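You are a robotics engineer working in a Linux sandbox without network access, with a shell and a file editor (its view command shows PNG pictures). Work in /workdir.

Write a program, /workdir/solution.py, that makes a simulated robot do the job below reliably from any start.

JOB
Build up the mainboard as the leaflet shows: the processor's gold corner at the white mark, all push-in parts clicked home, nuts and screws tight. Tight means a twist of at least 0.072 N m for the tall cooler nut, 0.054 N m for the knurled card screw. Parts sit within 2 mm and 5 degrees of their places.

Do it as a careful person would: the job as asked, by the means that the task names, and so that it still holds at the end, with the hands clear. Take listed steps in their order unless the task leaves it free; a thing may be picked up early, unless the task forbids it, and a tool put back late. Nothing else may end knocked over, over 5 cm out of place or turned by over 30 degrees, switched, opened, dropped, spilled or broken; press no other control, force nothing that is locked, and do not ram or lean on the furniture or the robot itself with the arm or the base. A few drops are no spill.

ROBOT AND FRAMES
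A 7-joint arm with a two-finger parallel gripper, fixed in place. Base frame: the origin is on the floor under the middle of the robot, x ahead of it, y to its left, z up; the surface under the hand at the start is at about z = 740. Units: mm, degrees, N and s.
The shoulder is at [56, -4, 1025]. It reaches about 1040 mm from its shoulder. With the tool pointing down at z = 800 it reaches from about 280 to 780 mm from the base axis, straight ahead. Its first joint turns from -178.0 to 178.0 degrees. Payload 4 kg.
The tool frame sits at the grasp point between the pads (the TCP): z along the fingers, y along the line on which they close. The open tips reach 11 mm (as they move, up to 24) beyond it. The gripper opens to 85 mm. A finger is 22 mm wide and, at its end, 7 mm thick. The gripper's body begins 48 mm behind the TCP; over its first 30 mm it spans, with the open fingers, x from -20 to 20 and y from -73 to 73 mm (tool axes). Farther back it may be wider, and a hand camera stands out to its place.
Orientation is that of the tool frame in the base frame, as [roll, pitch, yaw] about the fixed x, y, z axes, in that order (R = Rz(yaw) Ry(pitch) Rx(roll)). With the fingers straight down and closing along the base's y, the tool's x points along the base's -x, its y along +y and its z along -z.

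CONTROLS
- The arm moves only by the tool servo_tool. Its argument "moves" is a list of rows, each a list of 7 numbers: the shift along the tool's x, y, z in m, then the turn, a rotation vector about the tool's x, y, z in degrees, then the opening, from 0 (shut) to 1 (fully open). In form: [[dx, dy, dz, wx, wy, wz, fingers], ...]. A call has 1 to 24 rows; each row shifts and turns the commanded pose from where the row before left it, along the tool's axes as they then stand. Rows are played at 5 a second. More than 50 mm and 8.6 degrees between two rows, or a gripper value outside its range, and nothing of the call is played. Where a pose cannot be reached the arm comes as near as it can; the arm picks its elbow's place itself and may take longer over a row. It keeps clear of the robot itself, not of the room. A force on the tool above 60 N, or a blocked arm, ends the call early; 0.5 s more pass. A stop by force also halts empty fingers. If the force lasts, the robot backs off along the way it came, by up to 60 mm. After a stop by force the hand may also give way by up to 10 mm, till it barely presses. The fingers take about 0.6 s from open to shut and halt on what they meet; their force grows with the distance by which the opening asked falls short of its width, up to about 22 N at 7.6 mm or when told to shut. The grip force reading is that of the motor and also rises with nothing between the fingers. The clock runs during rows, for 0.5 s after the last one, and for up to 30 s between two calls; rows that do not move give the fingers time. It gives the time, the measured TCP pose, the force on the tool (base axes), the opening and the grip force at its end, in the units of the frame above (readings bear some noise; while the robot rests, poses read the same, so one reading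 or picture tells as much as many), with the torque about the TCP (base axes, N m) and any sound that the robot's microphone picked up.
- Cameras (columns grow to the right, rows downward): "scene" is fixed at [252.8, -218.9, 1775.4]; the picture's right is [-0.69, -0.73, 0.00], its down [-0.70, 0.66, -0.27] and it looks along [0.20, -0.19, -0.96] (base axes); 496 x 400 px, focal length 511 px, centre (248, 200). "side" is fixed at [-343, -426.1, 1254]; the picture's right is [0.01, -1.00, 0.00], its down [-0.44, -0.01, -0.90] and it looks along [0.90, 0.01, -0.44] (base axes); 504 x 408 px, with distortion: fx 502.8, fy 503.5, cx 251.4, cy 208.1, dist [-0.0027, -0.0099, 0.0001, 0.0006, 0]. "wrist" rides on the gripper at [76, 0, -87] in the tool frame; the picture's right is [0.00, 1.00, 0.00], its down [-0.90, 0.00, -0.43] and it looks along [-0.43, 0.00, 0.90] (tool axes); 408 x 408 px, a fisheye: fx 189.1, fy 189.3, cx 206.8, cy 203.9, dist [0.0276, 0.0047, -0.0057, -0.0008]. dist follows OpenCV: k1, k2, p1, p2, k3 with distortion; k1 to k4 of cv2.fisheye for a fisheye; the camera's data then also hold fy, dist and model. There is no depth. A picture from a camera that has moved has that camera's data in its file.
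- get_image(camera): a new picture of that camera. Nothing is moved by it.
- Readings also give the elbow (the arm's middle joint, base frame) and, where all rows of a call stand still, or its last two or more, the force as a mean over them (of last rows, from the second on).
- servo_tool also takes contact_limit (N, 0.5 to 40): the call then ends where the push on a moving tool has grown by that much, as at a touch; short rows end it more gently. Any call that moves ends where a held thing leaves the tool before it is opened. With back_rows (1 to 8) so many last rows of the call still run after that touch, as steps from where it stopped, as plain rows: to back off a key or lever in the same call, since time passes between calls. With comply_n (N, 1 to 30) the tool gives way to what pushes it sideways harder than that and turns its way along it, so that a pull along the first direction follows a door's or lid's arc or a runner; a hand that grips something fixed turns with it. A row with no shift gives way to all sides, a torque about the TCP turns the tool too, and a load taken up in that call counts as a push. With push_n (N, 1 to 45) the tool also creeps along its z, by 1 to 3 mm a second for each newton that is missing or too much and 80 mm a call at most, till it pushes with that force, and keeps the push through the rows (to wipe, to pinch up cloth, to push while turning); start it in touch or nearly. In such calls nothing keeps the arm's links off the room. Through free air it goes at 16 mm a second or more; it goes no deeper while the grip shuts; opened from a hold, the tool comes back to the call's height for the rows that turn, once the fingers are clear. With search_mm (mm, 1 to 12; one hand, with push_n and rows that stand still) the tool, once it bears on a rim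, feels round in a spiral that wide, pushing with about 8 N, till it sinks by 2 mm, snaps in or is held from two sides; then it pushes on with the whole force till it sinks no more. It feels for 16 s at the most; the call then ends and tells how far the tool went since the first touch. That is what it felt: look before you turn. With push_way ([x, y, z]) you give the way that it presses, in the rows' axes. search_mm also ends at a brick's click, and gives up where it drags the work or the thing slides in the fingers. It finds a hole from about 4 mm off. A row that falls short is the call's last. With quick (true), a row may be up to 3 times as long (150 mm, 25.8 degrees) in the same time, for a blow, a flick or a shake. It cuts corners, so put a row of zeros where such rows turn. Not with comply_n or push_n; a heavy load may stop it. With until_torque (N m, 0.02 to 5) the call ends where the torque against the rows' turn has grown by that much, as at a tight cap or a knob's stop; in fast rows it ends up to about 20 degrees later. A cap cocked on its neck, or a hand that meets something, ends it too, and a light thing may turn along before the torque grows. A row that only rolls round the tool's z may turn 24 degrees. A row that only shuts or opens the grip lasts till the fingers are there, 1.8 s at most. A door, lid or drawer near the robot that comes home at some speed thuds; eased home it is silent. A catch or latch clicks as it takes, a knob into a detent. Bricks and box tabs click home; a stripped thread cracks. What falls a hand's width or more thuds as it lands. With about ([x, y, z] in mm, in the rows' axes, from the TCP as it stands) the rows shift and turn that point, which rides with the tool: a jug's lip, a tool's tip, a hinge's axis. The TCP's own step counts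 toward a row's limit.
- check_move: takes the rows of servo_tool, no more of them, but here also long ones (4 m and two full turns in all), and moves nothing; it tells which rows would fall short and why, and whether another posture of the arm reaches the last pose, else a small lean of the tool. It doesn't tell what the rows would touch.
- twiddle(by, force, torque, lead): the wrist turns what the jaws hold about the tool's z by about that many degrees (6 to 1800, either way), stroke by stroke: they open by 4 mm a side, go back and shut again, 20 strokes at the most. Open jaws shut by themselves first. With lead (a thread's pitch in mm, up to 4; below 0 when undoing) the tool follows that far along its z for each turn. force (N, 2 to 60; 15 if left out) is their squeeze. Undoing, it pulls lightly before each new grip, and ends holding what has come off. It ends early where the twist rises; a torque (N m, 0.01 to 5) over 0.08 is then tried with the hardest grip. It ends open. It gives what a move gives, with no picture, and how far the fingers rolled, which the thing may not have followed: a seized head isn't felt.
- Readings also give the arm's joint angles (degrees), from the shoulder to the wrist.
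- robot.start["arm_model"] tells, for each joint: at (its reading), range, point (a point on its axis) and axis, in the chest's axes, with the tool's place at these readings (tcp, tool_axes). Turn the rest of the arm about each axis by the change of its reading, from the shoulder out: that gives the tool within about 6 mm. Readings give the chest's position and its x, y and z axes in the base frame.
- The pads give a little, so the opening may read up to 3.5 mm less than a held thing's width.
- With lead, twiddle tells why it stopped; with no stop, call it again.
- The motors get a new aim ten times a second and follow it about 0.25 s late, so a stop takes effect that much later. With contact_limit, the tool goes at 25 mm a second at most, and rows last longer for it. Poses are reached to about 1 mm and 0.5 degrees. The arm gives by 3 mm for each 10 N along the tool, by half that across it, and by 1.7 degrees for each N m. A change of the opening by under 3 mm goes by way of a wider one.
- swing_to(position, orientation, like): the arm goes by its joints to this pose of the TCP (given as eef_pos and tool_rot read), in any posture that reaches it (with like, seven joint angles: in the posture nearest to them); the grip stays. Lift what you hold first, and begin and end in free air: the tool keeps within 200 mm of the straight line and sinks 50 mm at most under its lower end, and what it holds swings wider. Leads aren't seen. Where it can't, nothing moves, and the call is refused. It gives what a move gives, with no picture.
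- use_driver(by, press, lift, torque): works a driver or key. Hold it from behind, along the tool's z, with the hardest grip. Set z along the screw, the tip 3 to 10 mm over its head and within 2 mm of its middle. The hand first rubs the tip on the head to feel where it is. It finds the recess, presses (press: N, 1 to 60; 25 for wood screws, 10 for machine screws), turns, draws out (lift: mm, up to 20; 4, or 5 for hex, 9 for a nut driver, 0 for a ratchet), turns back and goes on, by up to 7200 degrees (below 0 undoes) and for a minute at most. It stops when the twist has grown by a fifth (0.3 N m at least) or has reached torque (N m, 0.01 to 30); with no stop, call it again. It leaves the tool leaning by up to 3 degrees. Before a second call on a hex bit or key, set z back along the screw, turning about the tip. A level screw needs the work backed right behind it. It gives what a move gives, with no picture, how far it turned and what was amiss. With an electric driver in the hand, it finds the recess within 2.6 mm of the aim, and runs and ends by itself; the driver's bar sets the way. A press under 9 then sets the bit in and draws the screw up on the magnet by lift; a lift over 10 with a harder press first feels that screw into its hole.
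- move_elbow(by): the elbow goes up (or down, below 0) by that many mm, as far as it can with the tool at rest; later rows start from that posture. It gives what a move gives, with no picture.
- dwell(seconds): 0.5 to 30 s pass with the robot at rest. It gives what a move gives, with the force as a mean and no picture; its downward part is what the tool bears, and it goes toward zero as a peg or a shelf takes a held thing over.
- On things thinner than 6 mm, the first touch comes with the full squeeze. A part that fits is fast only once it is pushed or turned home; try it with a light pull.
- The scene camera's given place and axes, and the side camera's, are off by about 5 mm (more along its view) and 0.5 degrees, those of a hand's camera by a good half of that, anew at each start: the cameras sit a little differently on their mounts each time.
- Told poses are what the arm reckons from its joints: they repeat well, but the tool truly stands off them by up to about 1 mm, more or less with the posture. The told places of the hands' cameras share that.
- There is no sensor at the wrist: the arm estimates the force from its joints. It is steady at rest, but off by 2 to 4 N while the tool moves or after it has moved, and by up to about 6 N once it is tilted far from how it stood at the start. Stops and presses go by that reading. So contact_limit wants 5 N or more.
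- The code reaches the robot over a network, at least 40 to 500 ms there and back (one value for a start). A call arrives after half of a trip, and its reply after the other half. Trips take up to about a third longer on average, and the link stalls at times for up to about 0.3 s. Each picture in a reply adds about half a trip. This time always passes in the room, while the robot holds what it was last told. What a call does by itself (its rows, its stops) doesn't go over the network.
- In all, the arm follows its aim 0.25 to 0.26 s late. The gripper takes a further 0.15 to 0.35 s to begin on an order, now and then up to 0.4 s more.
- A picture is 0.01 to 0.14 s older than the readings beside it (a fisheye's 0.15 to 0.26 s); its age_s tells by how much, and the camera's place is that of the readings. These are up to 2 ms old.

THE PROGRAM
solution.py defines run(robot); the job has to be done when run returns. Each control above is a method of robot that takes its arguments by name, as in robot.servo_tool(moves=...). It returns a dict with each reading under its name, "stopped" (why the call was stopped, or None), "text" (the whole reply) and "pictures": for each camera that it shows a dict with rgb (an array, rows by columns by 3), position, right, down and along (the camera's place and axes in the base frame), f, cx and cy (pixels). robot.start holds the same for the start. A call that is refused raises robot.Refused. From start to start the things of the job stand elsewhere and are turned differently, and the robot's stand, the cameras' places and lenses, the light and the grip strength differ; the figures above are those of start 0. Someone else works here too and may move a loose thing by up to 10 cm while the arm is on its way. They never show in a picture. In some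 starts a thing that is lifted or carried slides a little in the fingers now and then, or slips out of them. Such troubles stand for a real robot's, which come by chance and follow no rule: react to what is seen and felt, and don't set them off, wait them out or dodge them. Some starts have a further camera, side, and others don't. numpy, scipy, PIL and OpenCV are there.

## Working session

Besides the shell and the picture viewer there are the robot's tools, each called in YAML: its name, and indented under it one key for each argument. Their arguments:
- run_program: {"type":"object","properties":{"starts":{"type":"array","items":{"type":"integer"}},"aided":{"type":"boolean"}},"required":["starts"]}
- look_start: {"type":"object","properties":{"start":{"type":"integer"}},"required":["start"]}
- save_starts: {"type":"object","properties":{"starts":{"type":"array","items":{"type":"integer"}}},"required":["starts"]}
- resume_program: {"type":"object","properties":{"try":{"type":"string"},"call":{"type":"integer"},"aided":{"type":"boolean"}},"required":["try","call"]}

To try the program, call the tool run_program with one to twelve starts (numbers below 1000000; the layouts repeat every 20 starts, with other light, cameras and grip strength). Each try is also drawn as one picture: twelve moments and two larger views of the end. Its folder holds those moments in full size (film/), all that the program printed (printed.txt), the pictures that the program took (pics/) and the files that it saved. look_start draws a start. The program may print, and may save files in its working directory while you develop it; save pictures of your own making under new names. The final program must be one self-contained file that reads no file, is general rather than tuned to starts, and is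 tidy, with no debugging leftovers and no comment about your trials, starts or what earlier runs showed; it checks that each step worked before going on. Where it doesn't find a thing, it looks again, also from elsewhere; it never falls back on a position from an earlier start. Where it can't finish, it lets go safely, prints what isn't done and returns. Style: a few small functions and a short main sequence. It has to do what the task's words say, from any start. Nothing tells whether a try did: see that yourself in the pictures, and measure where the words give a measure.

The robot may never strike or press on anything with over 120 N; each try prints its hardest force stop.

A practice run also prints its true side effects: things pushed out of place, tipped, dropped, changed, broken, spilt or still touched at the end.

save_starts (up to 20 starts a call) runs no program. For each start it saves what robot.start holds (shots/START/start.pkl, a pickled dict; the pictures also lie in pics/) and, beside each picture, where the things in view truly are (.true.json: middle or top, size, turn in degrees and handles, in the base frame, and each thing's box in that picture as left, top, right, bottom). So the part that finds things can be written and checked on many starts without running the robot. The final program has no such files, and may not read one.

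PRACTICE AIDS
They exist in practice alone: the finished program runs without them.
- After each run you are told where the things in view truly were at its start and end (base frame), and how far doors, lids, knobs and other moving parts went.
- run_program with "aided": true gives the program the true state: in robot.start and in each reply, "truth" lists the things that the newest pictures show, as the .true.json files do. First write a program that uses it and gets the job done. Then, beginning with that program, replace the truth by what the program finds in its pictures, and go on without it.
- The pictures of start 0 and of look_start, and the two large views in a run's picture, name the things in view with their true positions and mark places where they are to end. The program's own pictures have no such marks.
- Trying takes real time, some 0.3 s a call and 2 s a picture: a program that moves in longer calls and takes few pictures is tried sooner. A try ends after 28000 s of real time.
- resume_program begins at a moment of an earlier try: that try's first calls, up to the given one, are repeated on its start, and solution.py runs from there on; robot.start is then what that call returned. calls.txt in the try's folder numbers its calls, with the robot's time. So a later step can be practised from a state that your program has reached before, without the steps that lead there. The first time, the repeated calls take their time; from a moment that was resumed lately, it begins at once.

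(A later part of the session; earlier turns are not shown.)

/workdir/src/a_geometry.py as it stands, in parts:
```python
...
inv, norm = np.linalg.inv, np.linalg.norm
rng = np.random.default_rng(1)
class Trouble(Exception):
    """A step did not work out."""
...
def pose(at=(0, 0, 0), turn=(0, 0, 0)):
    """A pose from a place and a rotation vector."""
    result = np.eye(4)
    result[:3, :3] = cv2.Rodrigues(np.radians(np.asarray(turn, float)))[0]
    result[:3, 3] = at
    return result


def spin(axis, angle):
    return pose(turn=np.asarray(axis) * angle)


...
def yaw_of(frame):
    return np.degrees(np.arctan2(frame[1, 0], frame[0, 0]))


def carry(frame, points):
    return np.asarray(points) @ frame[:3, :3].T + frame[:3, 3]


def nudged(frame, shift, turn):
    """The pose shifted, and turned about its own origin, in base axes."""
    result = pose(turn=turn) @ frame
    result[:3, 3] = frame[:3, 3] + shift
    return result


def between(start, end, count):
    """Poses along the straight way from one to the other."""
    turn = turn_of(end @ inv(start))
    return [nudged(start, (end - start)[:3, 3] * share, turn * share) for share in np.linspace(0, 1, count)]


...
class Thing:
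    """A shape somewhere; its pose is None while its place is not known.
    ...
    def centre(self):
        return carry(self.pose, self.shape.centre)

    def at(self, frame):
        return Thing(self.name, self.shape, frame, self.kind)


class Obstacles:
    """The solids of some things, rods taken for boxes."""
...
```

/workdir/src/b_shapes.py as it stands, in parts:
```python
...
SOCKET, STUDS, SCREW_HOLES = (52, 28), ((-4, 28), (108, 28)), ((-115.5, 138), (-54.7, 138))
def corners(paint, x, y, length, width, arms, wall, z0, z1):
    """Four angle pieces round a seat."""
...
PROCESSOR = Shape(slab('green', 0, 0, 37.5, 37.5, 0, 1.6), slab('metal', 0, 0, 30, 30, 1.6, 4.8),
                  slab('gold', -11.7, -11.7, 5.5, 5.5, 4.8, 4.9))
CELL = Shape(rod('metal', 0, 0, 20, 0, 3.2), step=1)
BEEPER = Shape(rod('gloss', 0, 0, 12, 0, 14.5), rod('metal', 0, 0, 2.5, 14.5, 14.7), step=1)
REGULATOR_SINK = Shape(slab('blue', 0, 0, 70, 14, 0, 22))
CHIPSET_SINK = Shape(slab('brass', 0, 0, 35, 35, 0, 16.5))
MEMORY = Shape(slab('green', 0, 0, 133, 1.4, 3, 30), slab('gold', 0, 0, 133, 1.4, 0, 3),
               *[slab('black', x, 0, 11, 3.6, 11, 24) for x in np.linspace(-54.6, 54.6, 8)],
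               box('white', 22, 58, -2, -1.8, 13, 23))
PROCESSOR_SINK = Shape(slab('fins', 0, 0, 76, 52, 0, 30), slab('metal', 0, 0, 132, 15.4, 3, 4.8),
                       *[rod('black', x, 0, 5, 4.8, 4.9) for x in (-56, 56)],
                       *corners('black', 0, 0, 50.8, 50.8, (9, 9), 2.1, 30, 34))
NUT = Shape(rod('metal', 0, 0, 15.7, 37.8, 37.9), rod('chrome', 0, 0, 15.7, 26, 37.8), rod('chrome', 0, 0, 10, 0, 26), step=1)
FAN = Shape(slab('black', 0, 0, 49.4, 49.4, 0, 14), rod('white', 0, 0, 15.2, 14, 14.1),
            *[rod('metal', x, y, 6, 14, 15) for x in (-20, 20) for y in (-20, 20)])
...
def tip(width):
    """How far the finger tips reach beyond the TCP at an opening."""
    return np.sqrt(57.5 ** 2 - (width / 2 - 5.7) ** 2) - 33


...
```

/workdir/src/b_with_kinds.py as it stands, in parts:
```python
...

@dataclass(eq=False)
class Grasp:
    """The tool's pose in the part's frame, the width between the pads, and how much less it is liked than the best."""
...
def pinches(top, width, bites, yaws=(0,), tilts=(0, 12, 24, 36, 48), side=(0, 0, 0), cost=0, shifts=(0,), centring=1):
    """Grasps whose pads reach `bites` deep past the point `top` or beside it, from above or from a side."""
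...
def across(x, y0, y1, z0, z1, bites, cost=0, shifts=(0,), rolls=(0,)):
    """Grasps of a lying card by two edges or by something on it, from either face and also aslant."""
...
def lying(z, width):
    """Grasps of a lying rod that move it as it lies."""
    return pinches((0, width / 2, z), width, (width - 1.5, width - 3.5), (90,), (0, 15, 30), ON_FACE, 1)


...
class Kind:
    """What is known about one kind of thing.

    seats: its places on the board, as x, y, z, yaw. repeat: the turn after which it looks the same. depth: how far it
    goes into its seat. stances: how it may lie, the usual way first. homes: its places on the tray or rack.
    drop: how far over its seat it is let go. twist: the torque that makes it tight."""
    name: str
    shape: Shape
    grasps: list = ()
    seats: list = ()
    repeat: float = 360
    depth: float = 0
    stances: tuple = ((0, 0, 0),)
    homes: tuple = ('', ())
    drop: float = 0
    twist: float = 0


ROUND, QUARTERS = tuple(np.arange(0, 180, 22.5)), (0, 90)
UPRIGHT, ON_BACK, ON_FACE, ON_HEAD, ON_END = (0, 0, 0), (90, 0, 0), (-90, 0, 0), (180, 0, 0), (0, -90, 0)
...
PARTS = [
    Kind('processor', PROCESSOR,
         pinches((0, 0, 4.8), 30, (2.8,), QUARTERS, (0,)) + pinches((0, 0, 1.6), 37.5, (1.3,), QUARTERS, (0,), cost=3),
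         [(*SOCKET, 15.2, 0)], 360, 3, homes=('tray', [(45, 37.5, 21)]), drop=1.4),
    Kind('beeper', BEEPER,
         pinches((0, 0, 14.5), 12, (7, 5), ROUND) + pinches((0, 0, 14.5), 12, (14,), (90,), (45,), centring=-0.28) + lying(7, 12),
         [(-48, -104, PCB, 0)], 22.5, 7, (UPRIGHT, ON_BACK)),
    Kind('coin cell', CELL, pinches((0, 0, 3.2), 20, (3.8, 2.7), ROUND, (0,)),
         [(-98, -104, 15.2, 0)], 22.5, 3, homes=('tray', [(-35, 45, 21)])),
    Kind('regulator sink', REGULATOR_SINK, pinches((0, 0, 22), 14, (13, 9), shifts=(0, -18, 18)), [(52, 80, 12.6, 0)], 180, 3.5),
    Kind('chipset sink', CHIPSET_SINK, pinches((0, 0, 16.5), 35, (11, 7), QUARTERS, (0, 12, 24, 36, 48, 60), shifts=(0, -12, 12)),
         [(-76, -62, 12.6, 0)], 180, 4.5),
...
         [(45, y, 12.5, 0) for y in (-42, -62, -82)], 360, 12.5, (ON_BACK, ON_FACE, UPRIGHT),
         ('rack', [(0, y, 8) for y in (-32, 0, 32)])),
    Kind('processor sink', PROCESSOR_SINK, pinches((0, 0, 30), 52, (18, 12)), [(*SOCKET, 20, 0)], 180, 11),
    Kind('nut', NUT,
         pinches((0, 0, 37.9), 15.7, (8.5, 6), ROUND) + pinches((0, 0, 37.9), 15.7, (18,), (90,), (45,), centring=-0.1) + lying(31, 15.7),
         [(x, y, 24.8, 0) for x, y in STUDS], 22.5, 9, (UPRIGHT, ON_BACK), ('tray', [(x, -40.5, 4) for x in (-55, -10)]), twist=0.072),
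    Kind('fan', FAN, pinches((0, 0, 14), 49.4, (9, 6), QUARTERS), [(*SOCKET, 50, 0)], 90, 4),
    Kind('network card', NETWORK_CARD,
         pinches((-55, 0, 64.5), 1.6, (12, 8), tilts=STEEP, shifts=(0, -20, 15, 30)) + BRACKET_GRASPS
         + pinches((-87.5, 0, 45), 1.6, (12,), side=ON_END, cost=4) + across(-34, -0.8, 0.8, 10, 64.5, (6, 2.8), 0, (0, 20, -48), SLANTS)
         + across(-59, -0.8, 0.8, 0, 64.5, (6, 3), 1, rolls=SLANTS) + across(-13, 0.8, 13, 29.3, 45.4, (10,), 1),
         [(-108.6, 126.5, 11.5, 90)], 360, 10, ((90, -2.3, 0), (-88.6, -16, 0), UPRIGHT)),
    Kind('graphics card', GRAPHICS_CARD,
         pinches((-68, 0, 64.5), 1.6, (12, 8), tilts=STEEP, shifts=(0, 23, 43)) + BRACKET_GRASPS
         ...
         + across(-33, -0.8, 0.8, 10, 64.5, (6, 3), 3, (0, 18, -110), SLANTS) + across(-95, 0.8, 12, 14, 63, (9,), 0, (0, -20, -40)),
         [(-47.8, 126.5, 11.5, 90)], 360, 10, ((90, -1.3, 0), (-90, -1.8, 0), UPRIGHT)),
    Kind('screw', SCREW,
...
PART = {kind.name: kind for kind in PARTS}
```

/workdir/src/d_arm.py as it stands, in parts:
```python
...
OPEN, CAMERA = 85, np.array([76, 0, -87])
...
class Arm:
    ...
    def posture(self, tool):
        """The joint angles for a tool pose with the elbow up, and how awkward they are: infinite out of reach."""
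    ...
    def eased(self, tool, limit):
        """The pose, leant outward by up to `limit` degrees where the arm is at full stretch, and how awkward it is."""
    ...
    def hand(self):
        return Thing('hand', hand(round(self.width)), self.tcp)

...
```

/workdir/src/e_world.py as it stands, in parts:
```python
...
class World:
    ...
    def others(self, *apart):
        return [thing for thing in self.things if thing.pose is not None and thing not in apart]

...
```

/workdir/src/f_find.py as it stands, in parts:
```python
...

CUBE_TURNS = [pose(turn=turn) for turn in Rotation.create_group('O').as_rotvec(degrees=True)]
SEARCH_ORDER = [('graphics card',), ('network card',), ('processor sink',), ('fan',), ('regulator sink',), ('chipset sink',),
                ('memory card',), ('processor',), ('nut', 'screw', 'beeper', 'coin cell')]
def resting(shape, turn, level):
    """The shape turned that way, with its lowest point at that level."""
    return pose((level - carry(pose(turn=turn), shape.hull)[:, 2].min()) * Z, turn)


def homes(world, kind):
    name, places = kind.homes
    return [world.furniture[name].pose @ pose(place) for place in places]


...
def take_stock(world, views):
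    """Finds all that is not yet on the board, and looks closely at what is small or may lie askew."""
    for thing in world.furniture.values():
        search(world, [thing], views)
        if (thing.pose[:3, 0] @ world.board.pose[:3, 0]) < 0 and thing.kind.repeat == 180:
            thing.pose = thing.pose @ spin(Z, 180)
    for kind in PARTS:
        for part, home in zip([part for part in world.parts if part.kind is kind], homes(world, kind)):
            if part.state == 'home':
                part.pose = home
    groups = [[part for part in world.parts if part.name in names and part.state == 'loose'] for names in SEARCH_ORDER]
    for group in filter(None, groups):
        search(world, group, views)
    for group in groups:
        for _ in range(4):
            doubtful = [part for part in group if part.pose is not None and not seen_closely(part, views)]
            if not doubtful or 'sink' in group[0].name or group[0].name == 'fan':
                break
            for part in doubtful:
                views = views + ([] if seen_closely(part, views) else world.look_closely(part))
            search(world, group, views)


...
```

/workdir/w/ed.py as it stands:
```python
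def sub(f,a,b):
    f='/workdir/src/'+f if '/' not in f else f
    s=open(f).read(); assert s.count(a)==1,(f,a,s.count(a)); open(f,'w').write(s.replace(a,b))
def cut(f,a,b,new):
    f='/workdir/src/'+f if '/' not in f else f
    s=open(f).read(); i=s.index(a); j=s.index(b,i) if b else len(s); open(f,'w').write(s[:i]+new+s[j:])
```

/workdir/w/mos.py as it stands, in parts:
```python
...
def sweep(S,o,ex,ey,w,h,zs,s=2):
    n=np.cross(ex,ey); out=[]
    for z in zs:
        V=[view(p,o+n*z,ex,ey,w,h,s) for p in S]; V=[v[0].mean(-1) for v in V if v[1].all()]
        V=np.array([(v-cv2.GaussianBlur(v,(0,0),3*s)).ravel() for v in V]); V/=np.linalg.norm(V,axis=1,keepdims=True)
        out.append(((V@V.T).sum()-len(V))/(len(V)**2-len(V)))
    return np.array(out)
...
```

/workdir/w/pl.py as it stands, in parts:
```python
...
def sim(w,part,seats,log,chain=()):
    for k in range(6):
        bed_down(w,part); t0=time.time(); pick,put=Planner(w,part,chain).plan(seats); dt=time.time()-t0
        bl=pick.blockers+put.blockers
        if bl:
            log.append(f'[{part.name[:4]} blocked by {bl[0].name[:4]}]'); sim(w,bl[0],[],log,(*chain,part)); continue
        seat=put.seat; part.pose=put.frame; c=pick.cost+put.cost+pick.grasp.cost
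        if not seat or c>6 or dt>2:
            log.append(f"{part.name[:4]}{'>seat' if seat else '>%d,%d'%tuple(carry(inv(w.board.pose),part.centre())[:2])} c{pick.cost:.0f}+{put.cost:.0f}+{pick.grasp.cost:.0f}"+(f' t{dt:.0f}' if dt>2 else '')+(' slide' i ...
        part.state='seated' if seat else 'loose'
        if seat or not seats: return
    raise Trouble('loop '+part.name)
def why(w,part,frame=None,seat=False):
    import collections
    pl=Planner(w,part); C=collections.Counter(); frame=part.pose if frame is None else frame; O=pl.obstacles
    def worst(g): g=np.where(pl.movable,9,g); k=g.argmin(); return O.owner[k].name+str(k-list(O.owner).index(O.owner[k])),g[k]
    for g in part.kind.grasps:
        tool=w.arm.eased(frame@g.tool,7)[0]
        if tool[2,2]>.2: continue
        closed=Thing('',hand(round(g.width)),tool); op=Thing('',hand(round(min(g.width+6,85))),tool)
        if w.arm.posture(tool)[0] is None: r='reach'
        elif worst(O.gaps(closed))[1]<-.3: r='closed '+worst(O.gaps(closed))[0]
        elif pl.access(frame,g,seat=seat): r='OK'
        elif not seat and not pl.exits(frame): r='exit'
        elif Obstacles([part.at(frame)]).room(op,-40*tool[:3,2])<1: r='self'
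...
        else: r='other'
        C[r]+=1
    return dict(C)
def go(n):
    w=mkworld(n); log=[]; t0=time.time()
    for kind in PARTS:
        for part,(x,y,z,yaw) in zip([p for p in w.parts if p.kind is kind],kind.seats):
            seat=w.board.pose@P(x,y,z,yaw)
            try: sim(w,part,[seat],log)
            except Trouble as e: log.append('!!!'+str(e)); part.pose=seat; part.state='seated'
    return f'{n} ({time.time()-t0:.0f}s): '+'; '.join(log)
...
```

View /workdir/w/t.png

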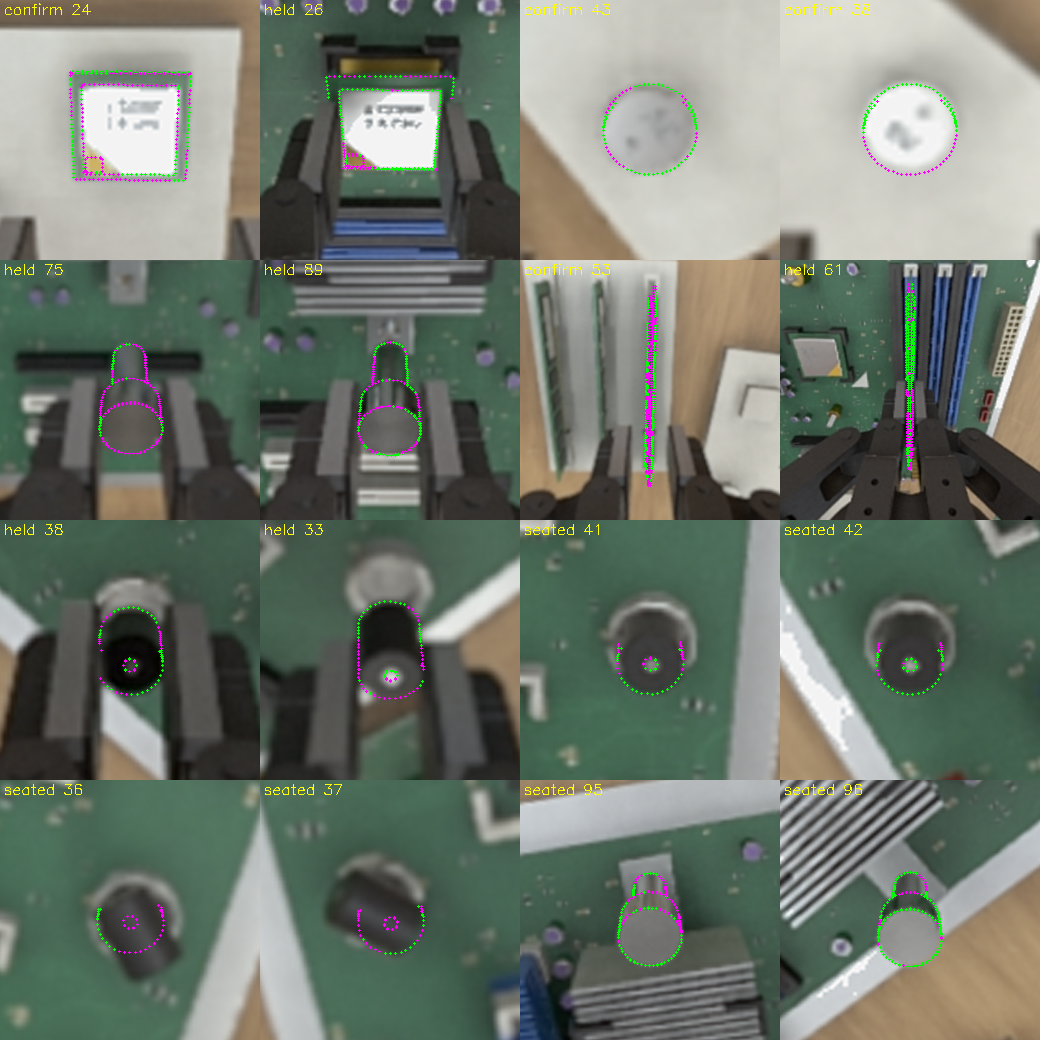

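```bash
cd /workdir; cat > src/g_plan.py <<'E'
# ---------------------------------------------------------------- choosing grasps

@dataclass
class Access:
    """How the hand gets at a part that rests at `frame`.

    It comes along `way`, opened to `opening`, and leaves with the part through the tool poses `out` and then upward."""
    frame: np.ndarray
    grasp: Grasp
    tool: np.ndarray
    opening: float
    way: np.ndarray
    cost: float
    blockers: list
    seat: bool
    out: tuple = ()


class Planner:
    """Finds grasps that suit both where a part is and where it is to go."""

    def __init__(self, world, part, fixed=()):
        self.world, self.part = world, part
        self.obstacles = Obstacles(world.others(part))
        self.movable = np.array([thing.state not in ('', 'seated') and thing not in fixed for thing in self.obstacles.owner])
        touching = self.obstacles.gaps(part, enough=2)
        self.leeway = np.where(touching > -3, touching - 1, -np.inf)

    def rising(self, thing):
        return self.obstacles.gaps(thing, 150 * Z, 6)

    def access(self, frame, grasp, budget=np.inf, seat=False, trapped=False):
        """The best access with this grasp, if there is one that costs less than the budget."""
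        arm, part, best = self.world.arm, self.part.at(frame), None
        tool, strain = arm.eased(frame @ grasp.tool, 0 if seat else 7)
        closed = Thing('hand', hand(round(grasp.width)), tool)
        if strain >= budget or self.obstacles.gaps(closed, enough=1)[~self.movable].min() < -0.3:
            return None
        hit = self.rising(part) < (np.minimum(self.leeway, 0) - 0.5 if frame is self.part.pose else 0.5)
        leaving = self.obstacles.gaps(closed, enough=6) if trapped else self.rising(closed)
        ways = [tool[:3, 2] * 35] + [-35 * Z] * int(-0.999 < tool[2, 2] < -0.5)
        for way, play in itertools.product(ways, (6, 3)):
            opened = Thing('hand', hand(round(min(grasp.width + 2 * play, OPEN))), tool)
            ends = sum(arm.posture(pose(shift) @ tool)[1] for shift in (-way, 20 * Z))
            cost = strain + ends / 6 + (play < 6) + (way is not ways[0]) * 0.3
            if cost >= budget or Obstacles([part]).room(opened, -way, 2) < 1:
                continue
            gaps = np.min([leaving, self.obstacles.gaps(opened, -way, 6), self.rising(opened.at(pose(-way) @ tool))], axis=0)
            blocked = self.movable & (hit | (gaps < 1))
            blockers, room = list(dict.fromkeys(self.obstacles.owner[blocked])), gaps[~blocked].min()
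            cost += 2 / (max(room, 0) + 0.5) + 12 * len(blockers)
            if room > -0.3 and cost < budget:
                best, budget = Access(frame, grasp, tool, grasp.width + 2 * play, way, cost, blockers, seat), cost
        return best

    def best(self, pairs, budget=np.inf, seat=False):
        """Of pairs of a pose and (cost, grasp), the cheapest access and its whole cost."""
        found = None
        for frame, (cost, grasp) in pairs:
            access = cost < budget and self.access(frame, grasp, budget - cost, seat)
            if access:
                found, budget = access, cost + access.cost
        return found, budget

    def escape(self, pick):
        """Grows a random tree of moves till one lets the part rise; gives the tool poses that lead there."""
        closed = Thing('hand', hand(round(pick.grasp.width)), pick.tool)
        limits = [(self.part, self.leeway), (closed, self.obstacles.gaps(closed, enough=2) - 0.5)]

        def free(frame, way):
            change = frame @ inv(pick.frame)
            return self.world.arm.posture(change @ pick.tool)[1] < 4 and all(
                (self.obstacles.gaps(thing.at(change @ thing.pose), way, 2) >= limit).all() for thing, limit in limits)

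        marks, middle = self.part.shape.marks, pose(self.part.shape.centre)
        paths, places = [[pick.frame]], [carry(pick.frame, marks)]
        for _ in range(900):
            aim = nudged(pick.frame @ middle, rng.normal((0, 0, 20), (40, 40, 20)), rng.normal(0, 15, 3)) @ inv(middle)
            distances = norm(np.array(places) - carry(aim, marks), axis=2).max(1)
            path = paths[distances.argmin()]
            steps = between(path[-1], aim, int(distances.min() / 2) + 2)[1:16]
            steps = list(itertools.takewhile(lambda frame: free(frame, 0 * Z), steps))
            if steps:
                paths.append(path + steps[-1:])
                places.append(carry(steps[-1], marks))
                if free(steps[-1], 150 * Z):
                    return [frame @ inv(pick.frame) @ pick.tool for frame in paths[-1][1:]]
        return None

    def picks(self):
        """The accesses to the part where it lies, the best first."""
        part, picks, budget = self.part, [], np.inf
        trapped = (self.rising(part) < np.minimum(self.leeway, 0) - 0.5)[~self.movable].any()
        for grasp in sorted(part.kind.grasps, key=lambda grasp: grasp.cost):
            pick = grasp.cost < budget and self.access(part.pose, grasp, budget - grasp.cost, trapped=trapped)
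            if pick:
                picks.append(pick)
                budget = min(budget, grasp.cost + pick.cost + 6)
        picks.sort(key=lambda pick: pick.grasp.cost + pick.cost)
        if not trapped:
            return picks
        for pick in picks[:8]:
            pick.out = self.escape(pick)
            if pick.out:
                return [pick]
        return []

    def rests(self, count):
        """Places to put the part down: on the table, with an edge over the table's rim, or in the tray's wide holes."""
        world, kind, shape = self.world, self.part.kind, self.part.shape
        left, front = world.table.shape.low[0, :2]
        if kind.name == 'screw':
            yield from (world.furniture['tray'].pose @ pose((x, y, 10), turn * Z)
                        for x, y, _ in PART['nut'].homes[1] for turn in range(0, 360, 20))
        for _ in range(count):
            turn = kind.stances[rng.integers(len(kind.stances) - ('card' in kind.name))]
            frame, place = resting(shape, turn, 0), rng.uniform((left, front), (500, 200))
            if shape.half[0].min() < 1 and rng.random() < 0.8:
                frame = spin(Z, 90 * rng.integers(4) - yaw_of(frame)) @ frame
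                frame[:2, 3] = place[0], front - min(15, 0.45 * shape.radius) - carry(frame, shape.corners[0])[:, 1].min()
            else:
                frame = spin(Z, rng.uniform(0, 360)) @ frame
                frame[:2, 3] += np.maximum(place, np.add((left, front), 30 + shape.radius)) - carry(frame, shape.centre)[:2]
            spots = carry(frame, shape.hull)
            if spots[:, 0].min() > left + 5 and abs(spots[:, 0]).min() > 160:
                yield world.table.pose @ frame

    def best_rest(self, firsts, lasts):
        """A rest that one of the first grasps reaches and, if possible, one of the last grasps can fetch the part from."""
        part, found, budget = self.part, None, np.inf
        above = Obstacles([thing for thing in self.world.others(part) if thing is not self.world.table])
        for rest in self.rests(1500):
            room = above.room(part.at(rest), enough=50) if rest[2, 3] < self.world.level + 8 or not part.kind.twist else 50
            cost = norm(carry(rest, part.shape.centre) - part.centre()) / 150 + (50 - room) / 20
            if room > 8 and cost < budget:
                onward, more = self.best(((rest, last) for last in lasts), min(budget - cost, 10))
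                cost += more if onward else 30 - 8 * rest[2, 2]
                put, more = self.best(((rest, first) for first in firsts), min(budget - cost, firsts[0][0] + 11))
                if put and not put.blockers:
                    found, budget = put, cost + more
        return found

    def plan(self, seats):
        """An access where the part is and one where it goes next: a seat if one grasp serves both, or else a rest."""
        kind, picks = self.part.kind, {pick.grasp: pick for pick in self.picks()}
        if not picks:
            raise Trouble(f'no way to grasp the {kind.name}')
        firsts = [(grasp.cost + pick.cost, grasp) for grasp, pick in picks.items()]
        lasts = sorted(((grasp.cost, grasp) for grasp in kind.grasps if grasp.tool[2, 2] < (-0.999 if kind.twist else -0.6)),
                       key=lambda last: last[0])
        goals = [seat @ pose(kind.drop * Z, turn * Z) for seat in seats for turn in np.arange(0, 360, kind.repeat)]
        final = {grasp for _, grasp in lasts}
        put = self.best(((goal, first) for first in firsts if first[1] in final for goal in goals), seat=True)[0]
        if not put:
            lasts = [last for last in lasts[:50] if not goals or any(self.access(goal, last[1], 20, True) for goal in goals)]
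            put = self.best_rest(firsts[:30], lasts)
        if not put:
            raise Trouble(f'no place to put the {kind.name} down')
        return picks[put.grasp], put


E
cd w; python3 - <<'E'
from ed import *
f='b_with_kinds.py'
sub(f,'''@dataclass
class Kind:''','''def any_side(shape):
    """Grasps of a block whichever side is up; those over an edge serve to tip it onto the next side."""
    grasps = []
    for turn in CUBE_TURNS:
        frame, (length, width, height) = pose(shape.middle[0]) @ turn, abs(turn[:3, :3].T @ shape.half[0]) * 2
        bite = min(min(length, height) * 1.41 - 12.5, 14)
        if width < 78 and bite > 0:
            grasps.append(Grasp(frame @ pose((length / 2, 0, height / 2), 225 * Y) @ pose((bite - tip(width)) * Z), width, 4))
        if width < 78 and turn[2, 2] < 0.5:
            grasps += [Grasp(frame @ grasp.tool, width, grasp.cost + 3)
                       for grasp in pinches((0, 0, height / 2), width, (np.clip(height - 4, 3, 12),), tilts=(0, 20))]
    return grasps


@dataclass
class Kind:''')
sub(f,"drop: how far over its seat it is let go. twist:","drop: how far over its seat it is let go. click: the push that takes it home. twist:")
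sub(f,"    twist: float = 0\n","    click: float = 0\n    twist: float = 0\n")
sub(f,"ROUND, QUARTERS =","CUBE_TURNS = [pose(turn=turn) for turn in Rotation.create_group('O').as_rotvec(degrees=True)]\nROUND, QUARTERS =")
sub('f_find.py',"CUBE_TURNS = [pose(turn=turn) for turn in Rotation.create_group('O').as_rotvec(degrees=True)]\n","")
cut(f,"    Kind('processor', PROCESSOR","    Kind('network card'",'''    Kind('processor', PROCESSOR,
         pinches((0, 0, 4.8), 30, (2.8,), QUARTERS, (0,)) + pinches((0, 0, 1.6), 37.5, (1.3,), QUARTERS, (0,), cost=3),
         [(*SOCKET, 16.2, 0)], 360, 2, homes=('tray', [(45, 37.5, 21)]), drop=0.6),
    Kind('beeper', BEEPER,
         pinches((0, 0, 14.5), 12, (7, 5), ROUND) + pinches((0, 0, 14.5), 12, (14,), (90,), (45,), centring=-0.28) + lying(7, 12),
         [(-48, -104, 12.6, 0)], 22.5, 5, (UPRIGHT, ON_BACK), click=10),
    Kind('coin cell', CELL, pinches((0, 0, 3.2), 20, (3.8, 2.7), ROUND, (0,)),
         [(-98, -104, 15.2, 0)], 22.5, 3, homes=('tray', [(-35, 45, 21)]), click=10),
    Kind('regulator sink', REGULATOR_SINK, pinches((0, 0, 22), 14, (13, 9), shifts=(0, -18, 18)) + any_side(REGULATOR_SINK),
         [(52, 80, 12.8, 0)], 180, 3.5, click=12),
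    Kind('chipset sink', CHIPSET_SINK,
         pinches((0, 0, 16.5), 35, (11, 7), QUARTERS, (0, 12, 24, 36, 48, 60), shifts=(0, -12, 12)) + any_side(CHIPSET_SINK),
         [(-76, -62, 13.2, 0)], 180, 4, (UPRIGHT, ON_BACK, ON_END), click=12),
    Kind('memory card', MEMORY, pinches((0, 0, 30), 3.6, (14, 11), shifts=(0, -31, 31)) + across(0, -0.7, 0.7, 0, 30, (2.2,), 3),
         [(45, y, 12, 0) for y in (-42, -62, -82)], 360, 13, (ON_BACK, ON_FACE, UPRIGHT),
         ('rack', [(0, y, 8) for y in (-32, 0, 32)]), click=24),
    Kind('processor sink', PROCESSOR_SINK, pinches((0, 0, 30), 52, (18, 12)) + any_side(PROCESSOR_SINK),
         [(*SOCKET, 21.2, 0)], 180, 10, (UPRIGHT, ON_BACK, ON_FACE)),
    Kind('nut', NUT,
         pinches((0, 0, 37.9), 15.7, (8.5, 6), ROUND) + pinches((0, 0, 37.9), 15.7, (18,), (90,), (45,), centring=-0.1) + lying(31, 15.7)
         + pinches((0, 0, 0), 10, (10,), ROUND, (0, 45), ON_HEAD, 1),
         [(x, y, 26, 0) for x, y in STUDS], 22.5, 8, (UPRIGHT, ON_BACK), ('tray', [(x, -40.5, 4) for x in (-55, -10)]), twist=0.072),
    Kind('fan', FAN, pinches((0, 0, 14), 49.4, (9, 6), QUARTERS) + any_side(FAN),
         [(*SOCKET, 51.2, 0)], 90, 4, (UPRIGHT, ON_BACK, ON_FACE, ON_END, (0, 90, 0)), click=12),
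''')
sub(f,"(-88.6, -16, 0), UPRIGHT))","(-88.6, -16, 0), UPRIGHT), click=24)")
sub(f,"(-90, -1.8, 0), UPRIGHT))","(-90, -1.8, 0), UPRIGHT), click=24)")
sub('./pl.py',"pick.legs","pick.out")
cut('./pl.py',"        elif not seat and not pl.exits","        elif Obstacles","        elif pl.access(frame,g,trapped=True): r='trapped'\n")
sub('./pl.py',"""        elif worst(pl.sweep(op,[-40*tool[:3,2]]))[1]<-.3: r='open '+worst(pl.sweep(op,[-40*tool[:3,2]]))[0]""","""        elif worst(O.gaps(op,-40*tool[:3,2]))[1]<-.3: r='open '+worst(O.gaps(op,-40*tool[:3,2]))[0]""")
sub('./pl.py',"if not seat or c>6 or dt>2:","if not seat or c>7 or dt>5:")
sub('./pl.py',"log.append('!!!'+str(e));","log.append('!!!'+str(e)+str(part.pose[2,:3].round(1))+str({k:v for k,v in why(w,part).items() if k[:2]!='cl' or 'table' in k}));")
sub('./pl.py',"range(6)","range(4)")
E
export OMP_NUM_THREADS=1 OPENBLAS_NUM_THREADS=1; time timeout 570 python3 pl.py | sed 's/ blocked by /</g'
```

```text
0 (26s): [beep<netw]; netw>440,-208 c0+0+1 t2; scre>200,-113 c0+0+0; scre>200,-113 c0+0+0 t2; scre>200,-113 c0+0+0 t2; scre>200,-113 c0+0+0 t2; !!!loop screw[-0.  0.  1.]{'OK': 224, 'reach': 71, 'self': 2, 'other': 1}; scre>480,-140 c1+1+2 t7
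1 (56s): beep>176,-20 c1+2+2 t8; [fan<netw]; netw>-333,-210 c0+0+1 t3; grap>-305,-210 c4+3+5 t3; scre>171,-89 c1+1+0 t9; scre>166,-101 c1+1+0 t9; scre>170,-109 c1+1+0 t9; scre>174,-148 c1+1+0 t9; !!!loop screw[-0.  0. -1.]{'reach': 22, 'OK': 30}
2 (10s): [proc<grap]; grap>283,-211 c1+0+0; netw>-336,-210 c0+2+1
3 (13s): netw>-327,-202 c0+1+1 t2; [netw<grap]; grap>345,-203 c1+0+5 t4 slide
4 (18s): [proc<grap]; grap>351,-211 c0+0+3 t4; [beep<netw]; netw>-335,-209 c0+1+2 t2
5 (15s): [beep<grap]; grap>320,-208 c0+2+0 t3; netw>-333,-210 c2+0+1
6 (11s): [proc<grap]; grap>481,-214 c1+0+12 t3; netw>-329,-210 c0+2+1
7 (10s): netw>-334,-212 c0+0+1; [netw<grap]; grap>260,-211 c1+0+1 t3
8 (21s): [beep<netw]; netw>293,-207 c0+2+1 t3; grap>250,-206 c1+0+1 t3
9 (12s): memo>seat c5+4+1; netw>371,-208 c1+9+2 t3 slide; grap>247,-208 c1+0+2 t3
10 (13s): netw>-264,-217 c0+0+5 t3; [netw<grap]; grap>368,-214 c5+5+8 t4 slide
11 (10s): [coin<netw]; netw>252,-204 c1+0+1 t2; grap>-303,-207 c2+0+0
12 (10s): [proc<grap]; grap>438,-213 c5+0+9 t2; netw>-332,-213 c0+2+1
13 (21s): [beep<grap]; [grap<netw]; netw>445,-208 c1+0+1; grap>479,22 c0+0+0; grap>478,-208 c0+0+0
14 (8s): [proc<netw]; netw>269,-208 c0+0+1
15 (18s): [coin<grap]; grap>-269,-212 c1+0+2 t3; grap>394,-212 c1+0+0 t2; scre>230,-136 c1+1+2 t7
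16 (11s): [proc<grap]; grap>417,-205 c1+0+2 t2; netw>-335,-204 c2+1+2 t2
17 (9s): [proc<grap]; grap>463,-204 c2+0+0; netw>-321,-203 c0+0+1
18 (12s): [fan<grap]; grap>243,-211 c0+0+0; netw>-226,-186 c5+1+6 t3; netw>-281,-212 c1+3+1
19 (10s): [proc<netw]; netw>-256,-211 c0+1+0; grap>-296,-211 c7+0+2 t2
real	3m3.034s
user	5m42.989s
sys	0m10.859s
```

```bash
cd /workdir; ls -la src w | head -80; wc -l src/*.py
```

```text
src:
total 104
drwxr-xr-x 2 agent agent  4096 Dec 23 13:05 .
drwxr-xr-x 8 agent agent  4096 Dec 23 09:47 ..
-rw-r--r-- 1 agent agent 10121 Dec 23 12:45 a_geometry.py
-rw-r--r-- 1 agent agent  8425 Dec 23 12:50 b_shapes.py
-rw-r--r-- 1 agent agent  7414 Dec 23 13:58 b_with_kinds.py
-rw-r--r-- 1 agent agent 14877 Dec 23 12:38 c_vision.py
-rw-r--r-- 1 agent agent  5556 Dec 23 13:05 d_arm.py
-rw-r--r-- 1 agent agent  8759 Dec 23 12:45 e_world.py
-rw-r--r-- 1 agent agent  5984 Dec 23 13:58 f_find.py
-rw-r--r-- 1 agent agent  8947 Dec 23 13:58 g_plan.py
-rw-r--r-- 1 agent agent  4262 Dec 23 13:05 h_act.py

w:
total 75772
drwxr-xr-x 2 agent agent     4096 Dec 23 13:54 .
drwxr-xr-x 8 agent agent     4096 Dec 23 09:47 ..
-rw-r--r-- 1 agent agent     3194 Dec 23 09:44 ba.py
-rw-r--r-- 1 agent agent      206 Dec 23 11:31 build.py
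-rw-r--r-- 1 agent agent      258 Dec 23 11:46 c1.py
-rw-r--r-- 1 agent agent      147 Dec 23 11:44 c2.py
-rw-r--r-- 1 agent agent      296 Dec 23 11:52 c3.py
-rw-r--r-- 1 agent agent      518 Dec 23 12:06 c4.py
-rw-r--r-- 1 agent agent     6602 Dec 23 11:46 cal20.pkl
-rw-r--r-- 1 agent agent     1842 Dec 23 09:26 cam.py
-rw-r--r-- 1 agent agent      440 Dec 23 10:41 cards0.pkl
-rw-r--r-- 1 agent agent 47961718 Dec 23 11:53 cols.pkl
-rw-r--r-- 1 agent agent     3461 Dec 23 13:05 dev_spy.py
-rw-r--r-- 1 agent agent     3660 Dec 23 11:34 dev_survey.py
-rw-r--r-- 1 agent agent     2870 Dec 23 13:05 dev_x1.py
-rw-r--r-- 1 agent agent      704 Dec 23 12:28 e1.py
-rw-r--r-- 1 agent agent      329 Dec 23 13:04 ed.py
-rw-r--r-- 1 agent agent      910 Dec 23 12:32 f1.py
-rw-r--r-- 1 agent agent      744 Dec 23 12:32 f2.py
-rw-r--r-- 1 agent agent      720 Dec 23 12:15 f3.py
-rw-r--r-- 1 agent agent      543 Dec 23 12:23 f4.py
-rw-r--r-- 1 agent agent   240162 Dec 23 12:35 found.pkl
-rw-r--r-- 1 agent agent      474 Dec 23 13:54 g1.py
-rw-r--r-- 1 agent agent      647 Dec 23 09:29 leaf.py
-rw-r--r-- 1 agent agent  1728586 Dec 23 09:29 leaf0.png
-rw-r--r-- 1 agent agent  1651102 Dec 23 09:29 leaf1.png
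-rw-r--r-- 1 agent agent  1409688 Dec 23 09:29 leaf2.png
-rw-r--r-- 1 agent agent     3874 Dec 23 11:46 lib.py
-rw-r--r-- 1 agent agent      288 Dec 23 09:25 lst.py
-rw-r--r-- 1 agent agent      727 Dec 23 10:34 m1.py
-rw-r--r-- 1 agent agent      724 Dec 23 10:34 m2.py
-rw-r--r-- 1 agent agent      815 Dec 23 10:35 m3.py
-rw-r--r-- 1 agent agent     1094 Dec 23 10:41 m4.py
-rw-r--r-- 1 agent agent      433 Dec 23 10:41 m5.py
-rw-r--r-- 1 agent agent      991 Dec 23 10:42 m6.py
-rw-r--r-- 1 agent agent      633 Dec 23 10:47 m7.py
-rw-r--r-- 1 agent agent     2701 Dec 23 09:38 mos.py
-rw-r--r-- 1 agent agent      687 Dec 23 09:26 mv.py
-rw-r--r-- 1 agent agent      850 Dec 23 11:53 p1.py
-rw-r--r-- 1 agent agent      519 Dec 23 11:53 p2.py
-rw-r--r-- 1 agent agent     2929 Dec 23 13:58 pl.py
-rw-r--r-- 1 agent agent    76551 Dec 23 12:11 ref.pkl
-rw-r--r-- 1 agent agent     1614 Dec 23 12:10 ref.py
-rw-r--r-- 1 agent agent     1385 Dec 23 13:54 rv.py
-rw-r--r-- 1 agent agent     1142 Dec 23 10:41 s0.py
-rw-r--r-- 1 agent agent      601 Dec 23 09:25 sheet.py
-rw-r--r-- 1 agent agent  2077429 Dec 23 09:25 sheet_scene_0.png
-rw-r--r-- 1 agent agent  2078050 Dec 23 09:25 sheet_scene_12.png
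-rw-r--r-- 1 agent agent   700910 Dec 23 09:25 sheet_scene_18.png
-rw-r--r-- 1 agent agent  2119405 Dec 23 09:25 sheet_scene_6.png
-rw-r--r-- 1 agent agent  2116942 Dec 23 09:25 sheet_side_0.png
-rw-r--r-- 1 agent agent  2085329 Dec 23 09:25 sheet_side_12.png
-rw-r--r-- 1 agent agent   684551 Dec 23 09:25 sheet_side_18.png
-rw-r--r-- 1 agent agent  2036348 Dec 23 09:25 sheet_side_6.png
-rw-r--r-- 1 agent agent  1588531 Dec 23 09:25 sheet_wrist_0.png
-rw-r--r-- 1 agent agent  1607621 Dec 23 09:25 sheet_wrist_12.png
-rw-r--r-- 1 agent agent   477066 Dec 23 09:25 sheet_wrist_18.png
-rw-r--r-- 1 agent agent  1508771 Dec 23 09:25 sheet_wrist_6.png
-rw-r--r-- 1 agent agent     1613 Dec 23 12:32 sv.py
-rw-r--r-- 1 agent agent  1249124 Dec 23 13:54 t.png
-rw-r--r-- 1 agent agent      825 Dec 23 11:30 t1.py
-rw-r--r-- 1 agent agent  3963939 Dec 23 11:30 t2.png
-rw-r--r-- 1 agent agent      637 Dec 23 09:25 truth.py
  226 src/a_geometry.py
  130 src/b_shapes.py
  120 src/b_with_kinds.py
  265 src/c_vision.py
  113 src/d_arm.py
  161 src/e_world.py
  114 src/f_find.py
  161 src/g_plan.py
  104 src/h_act.py
 1394 total
```

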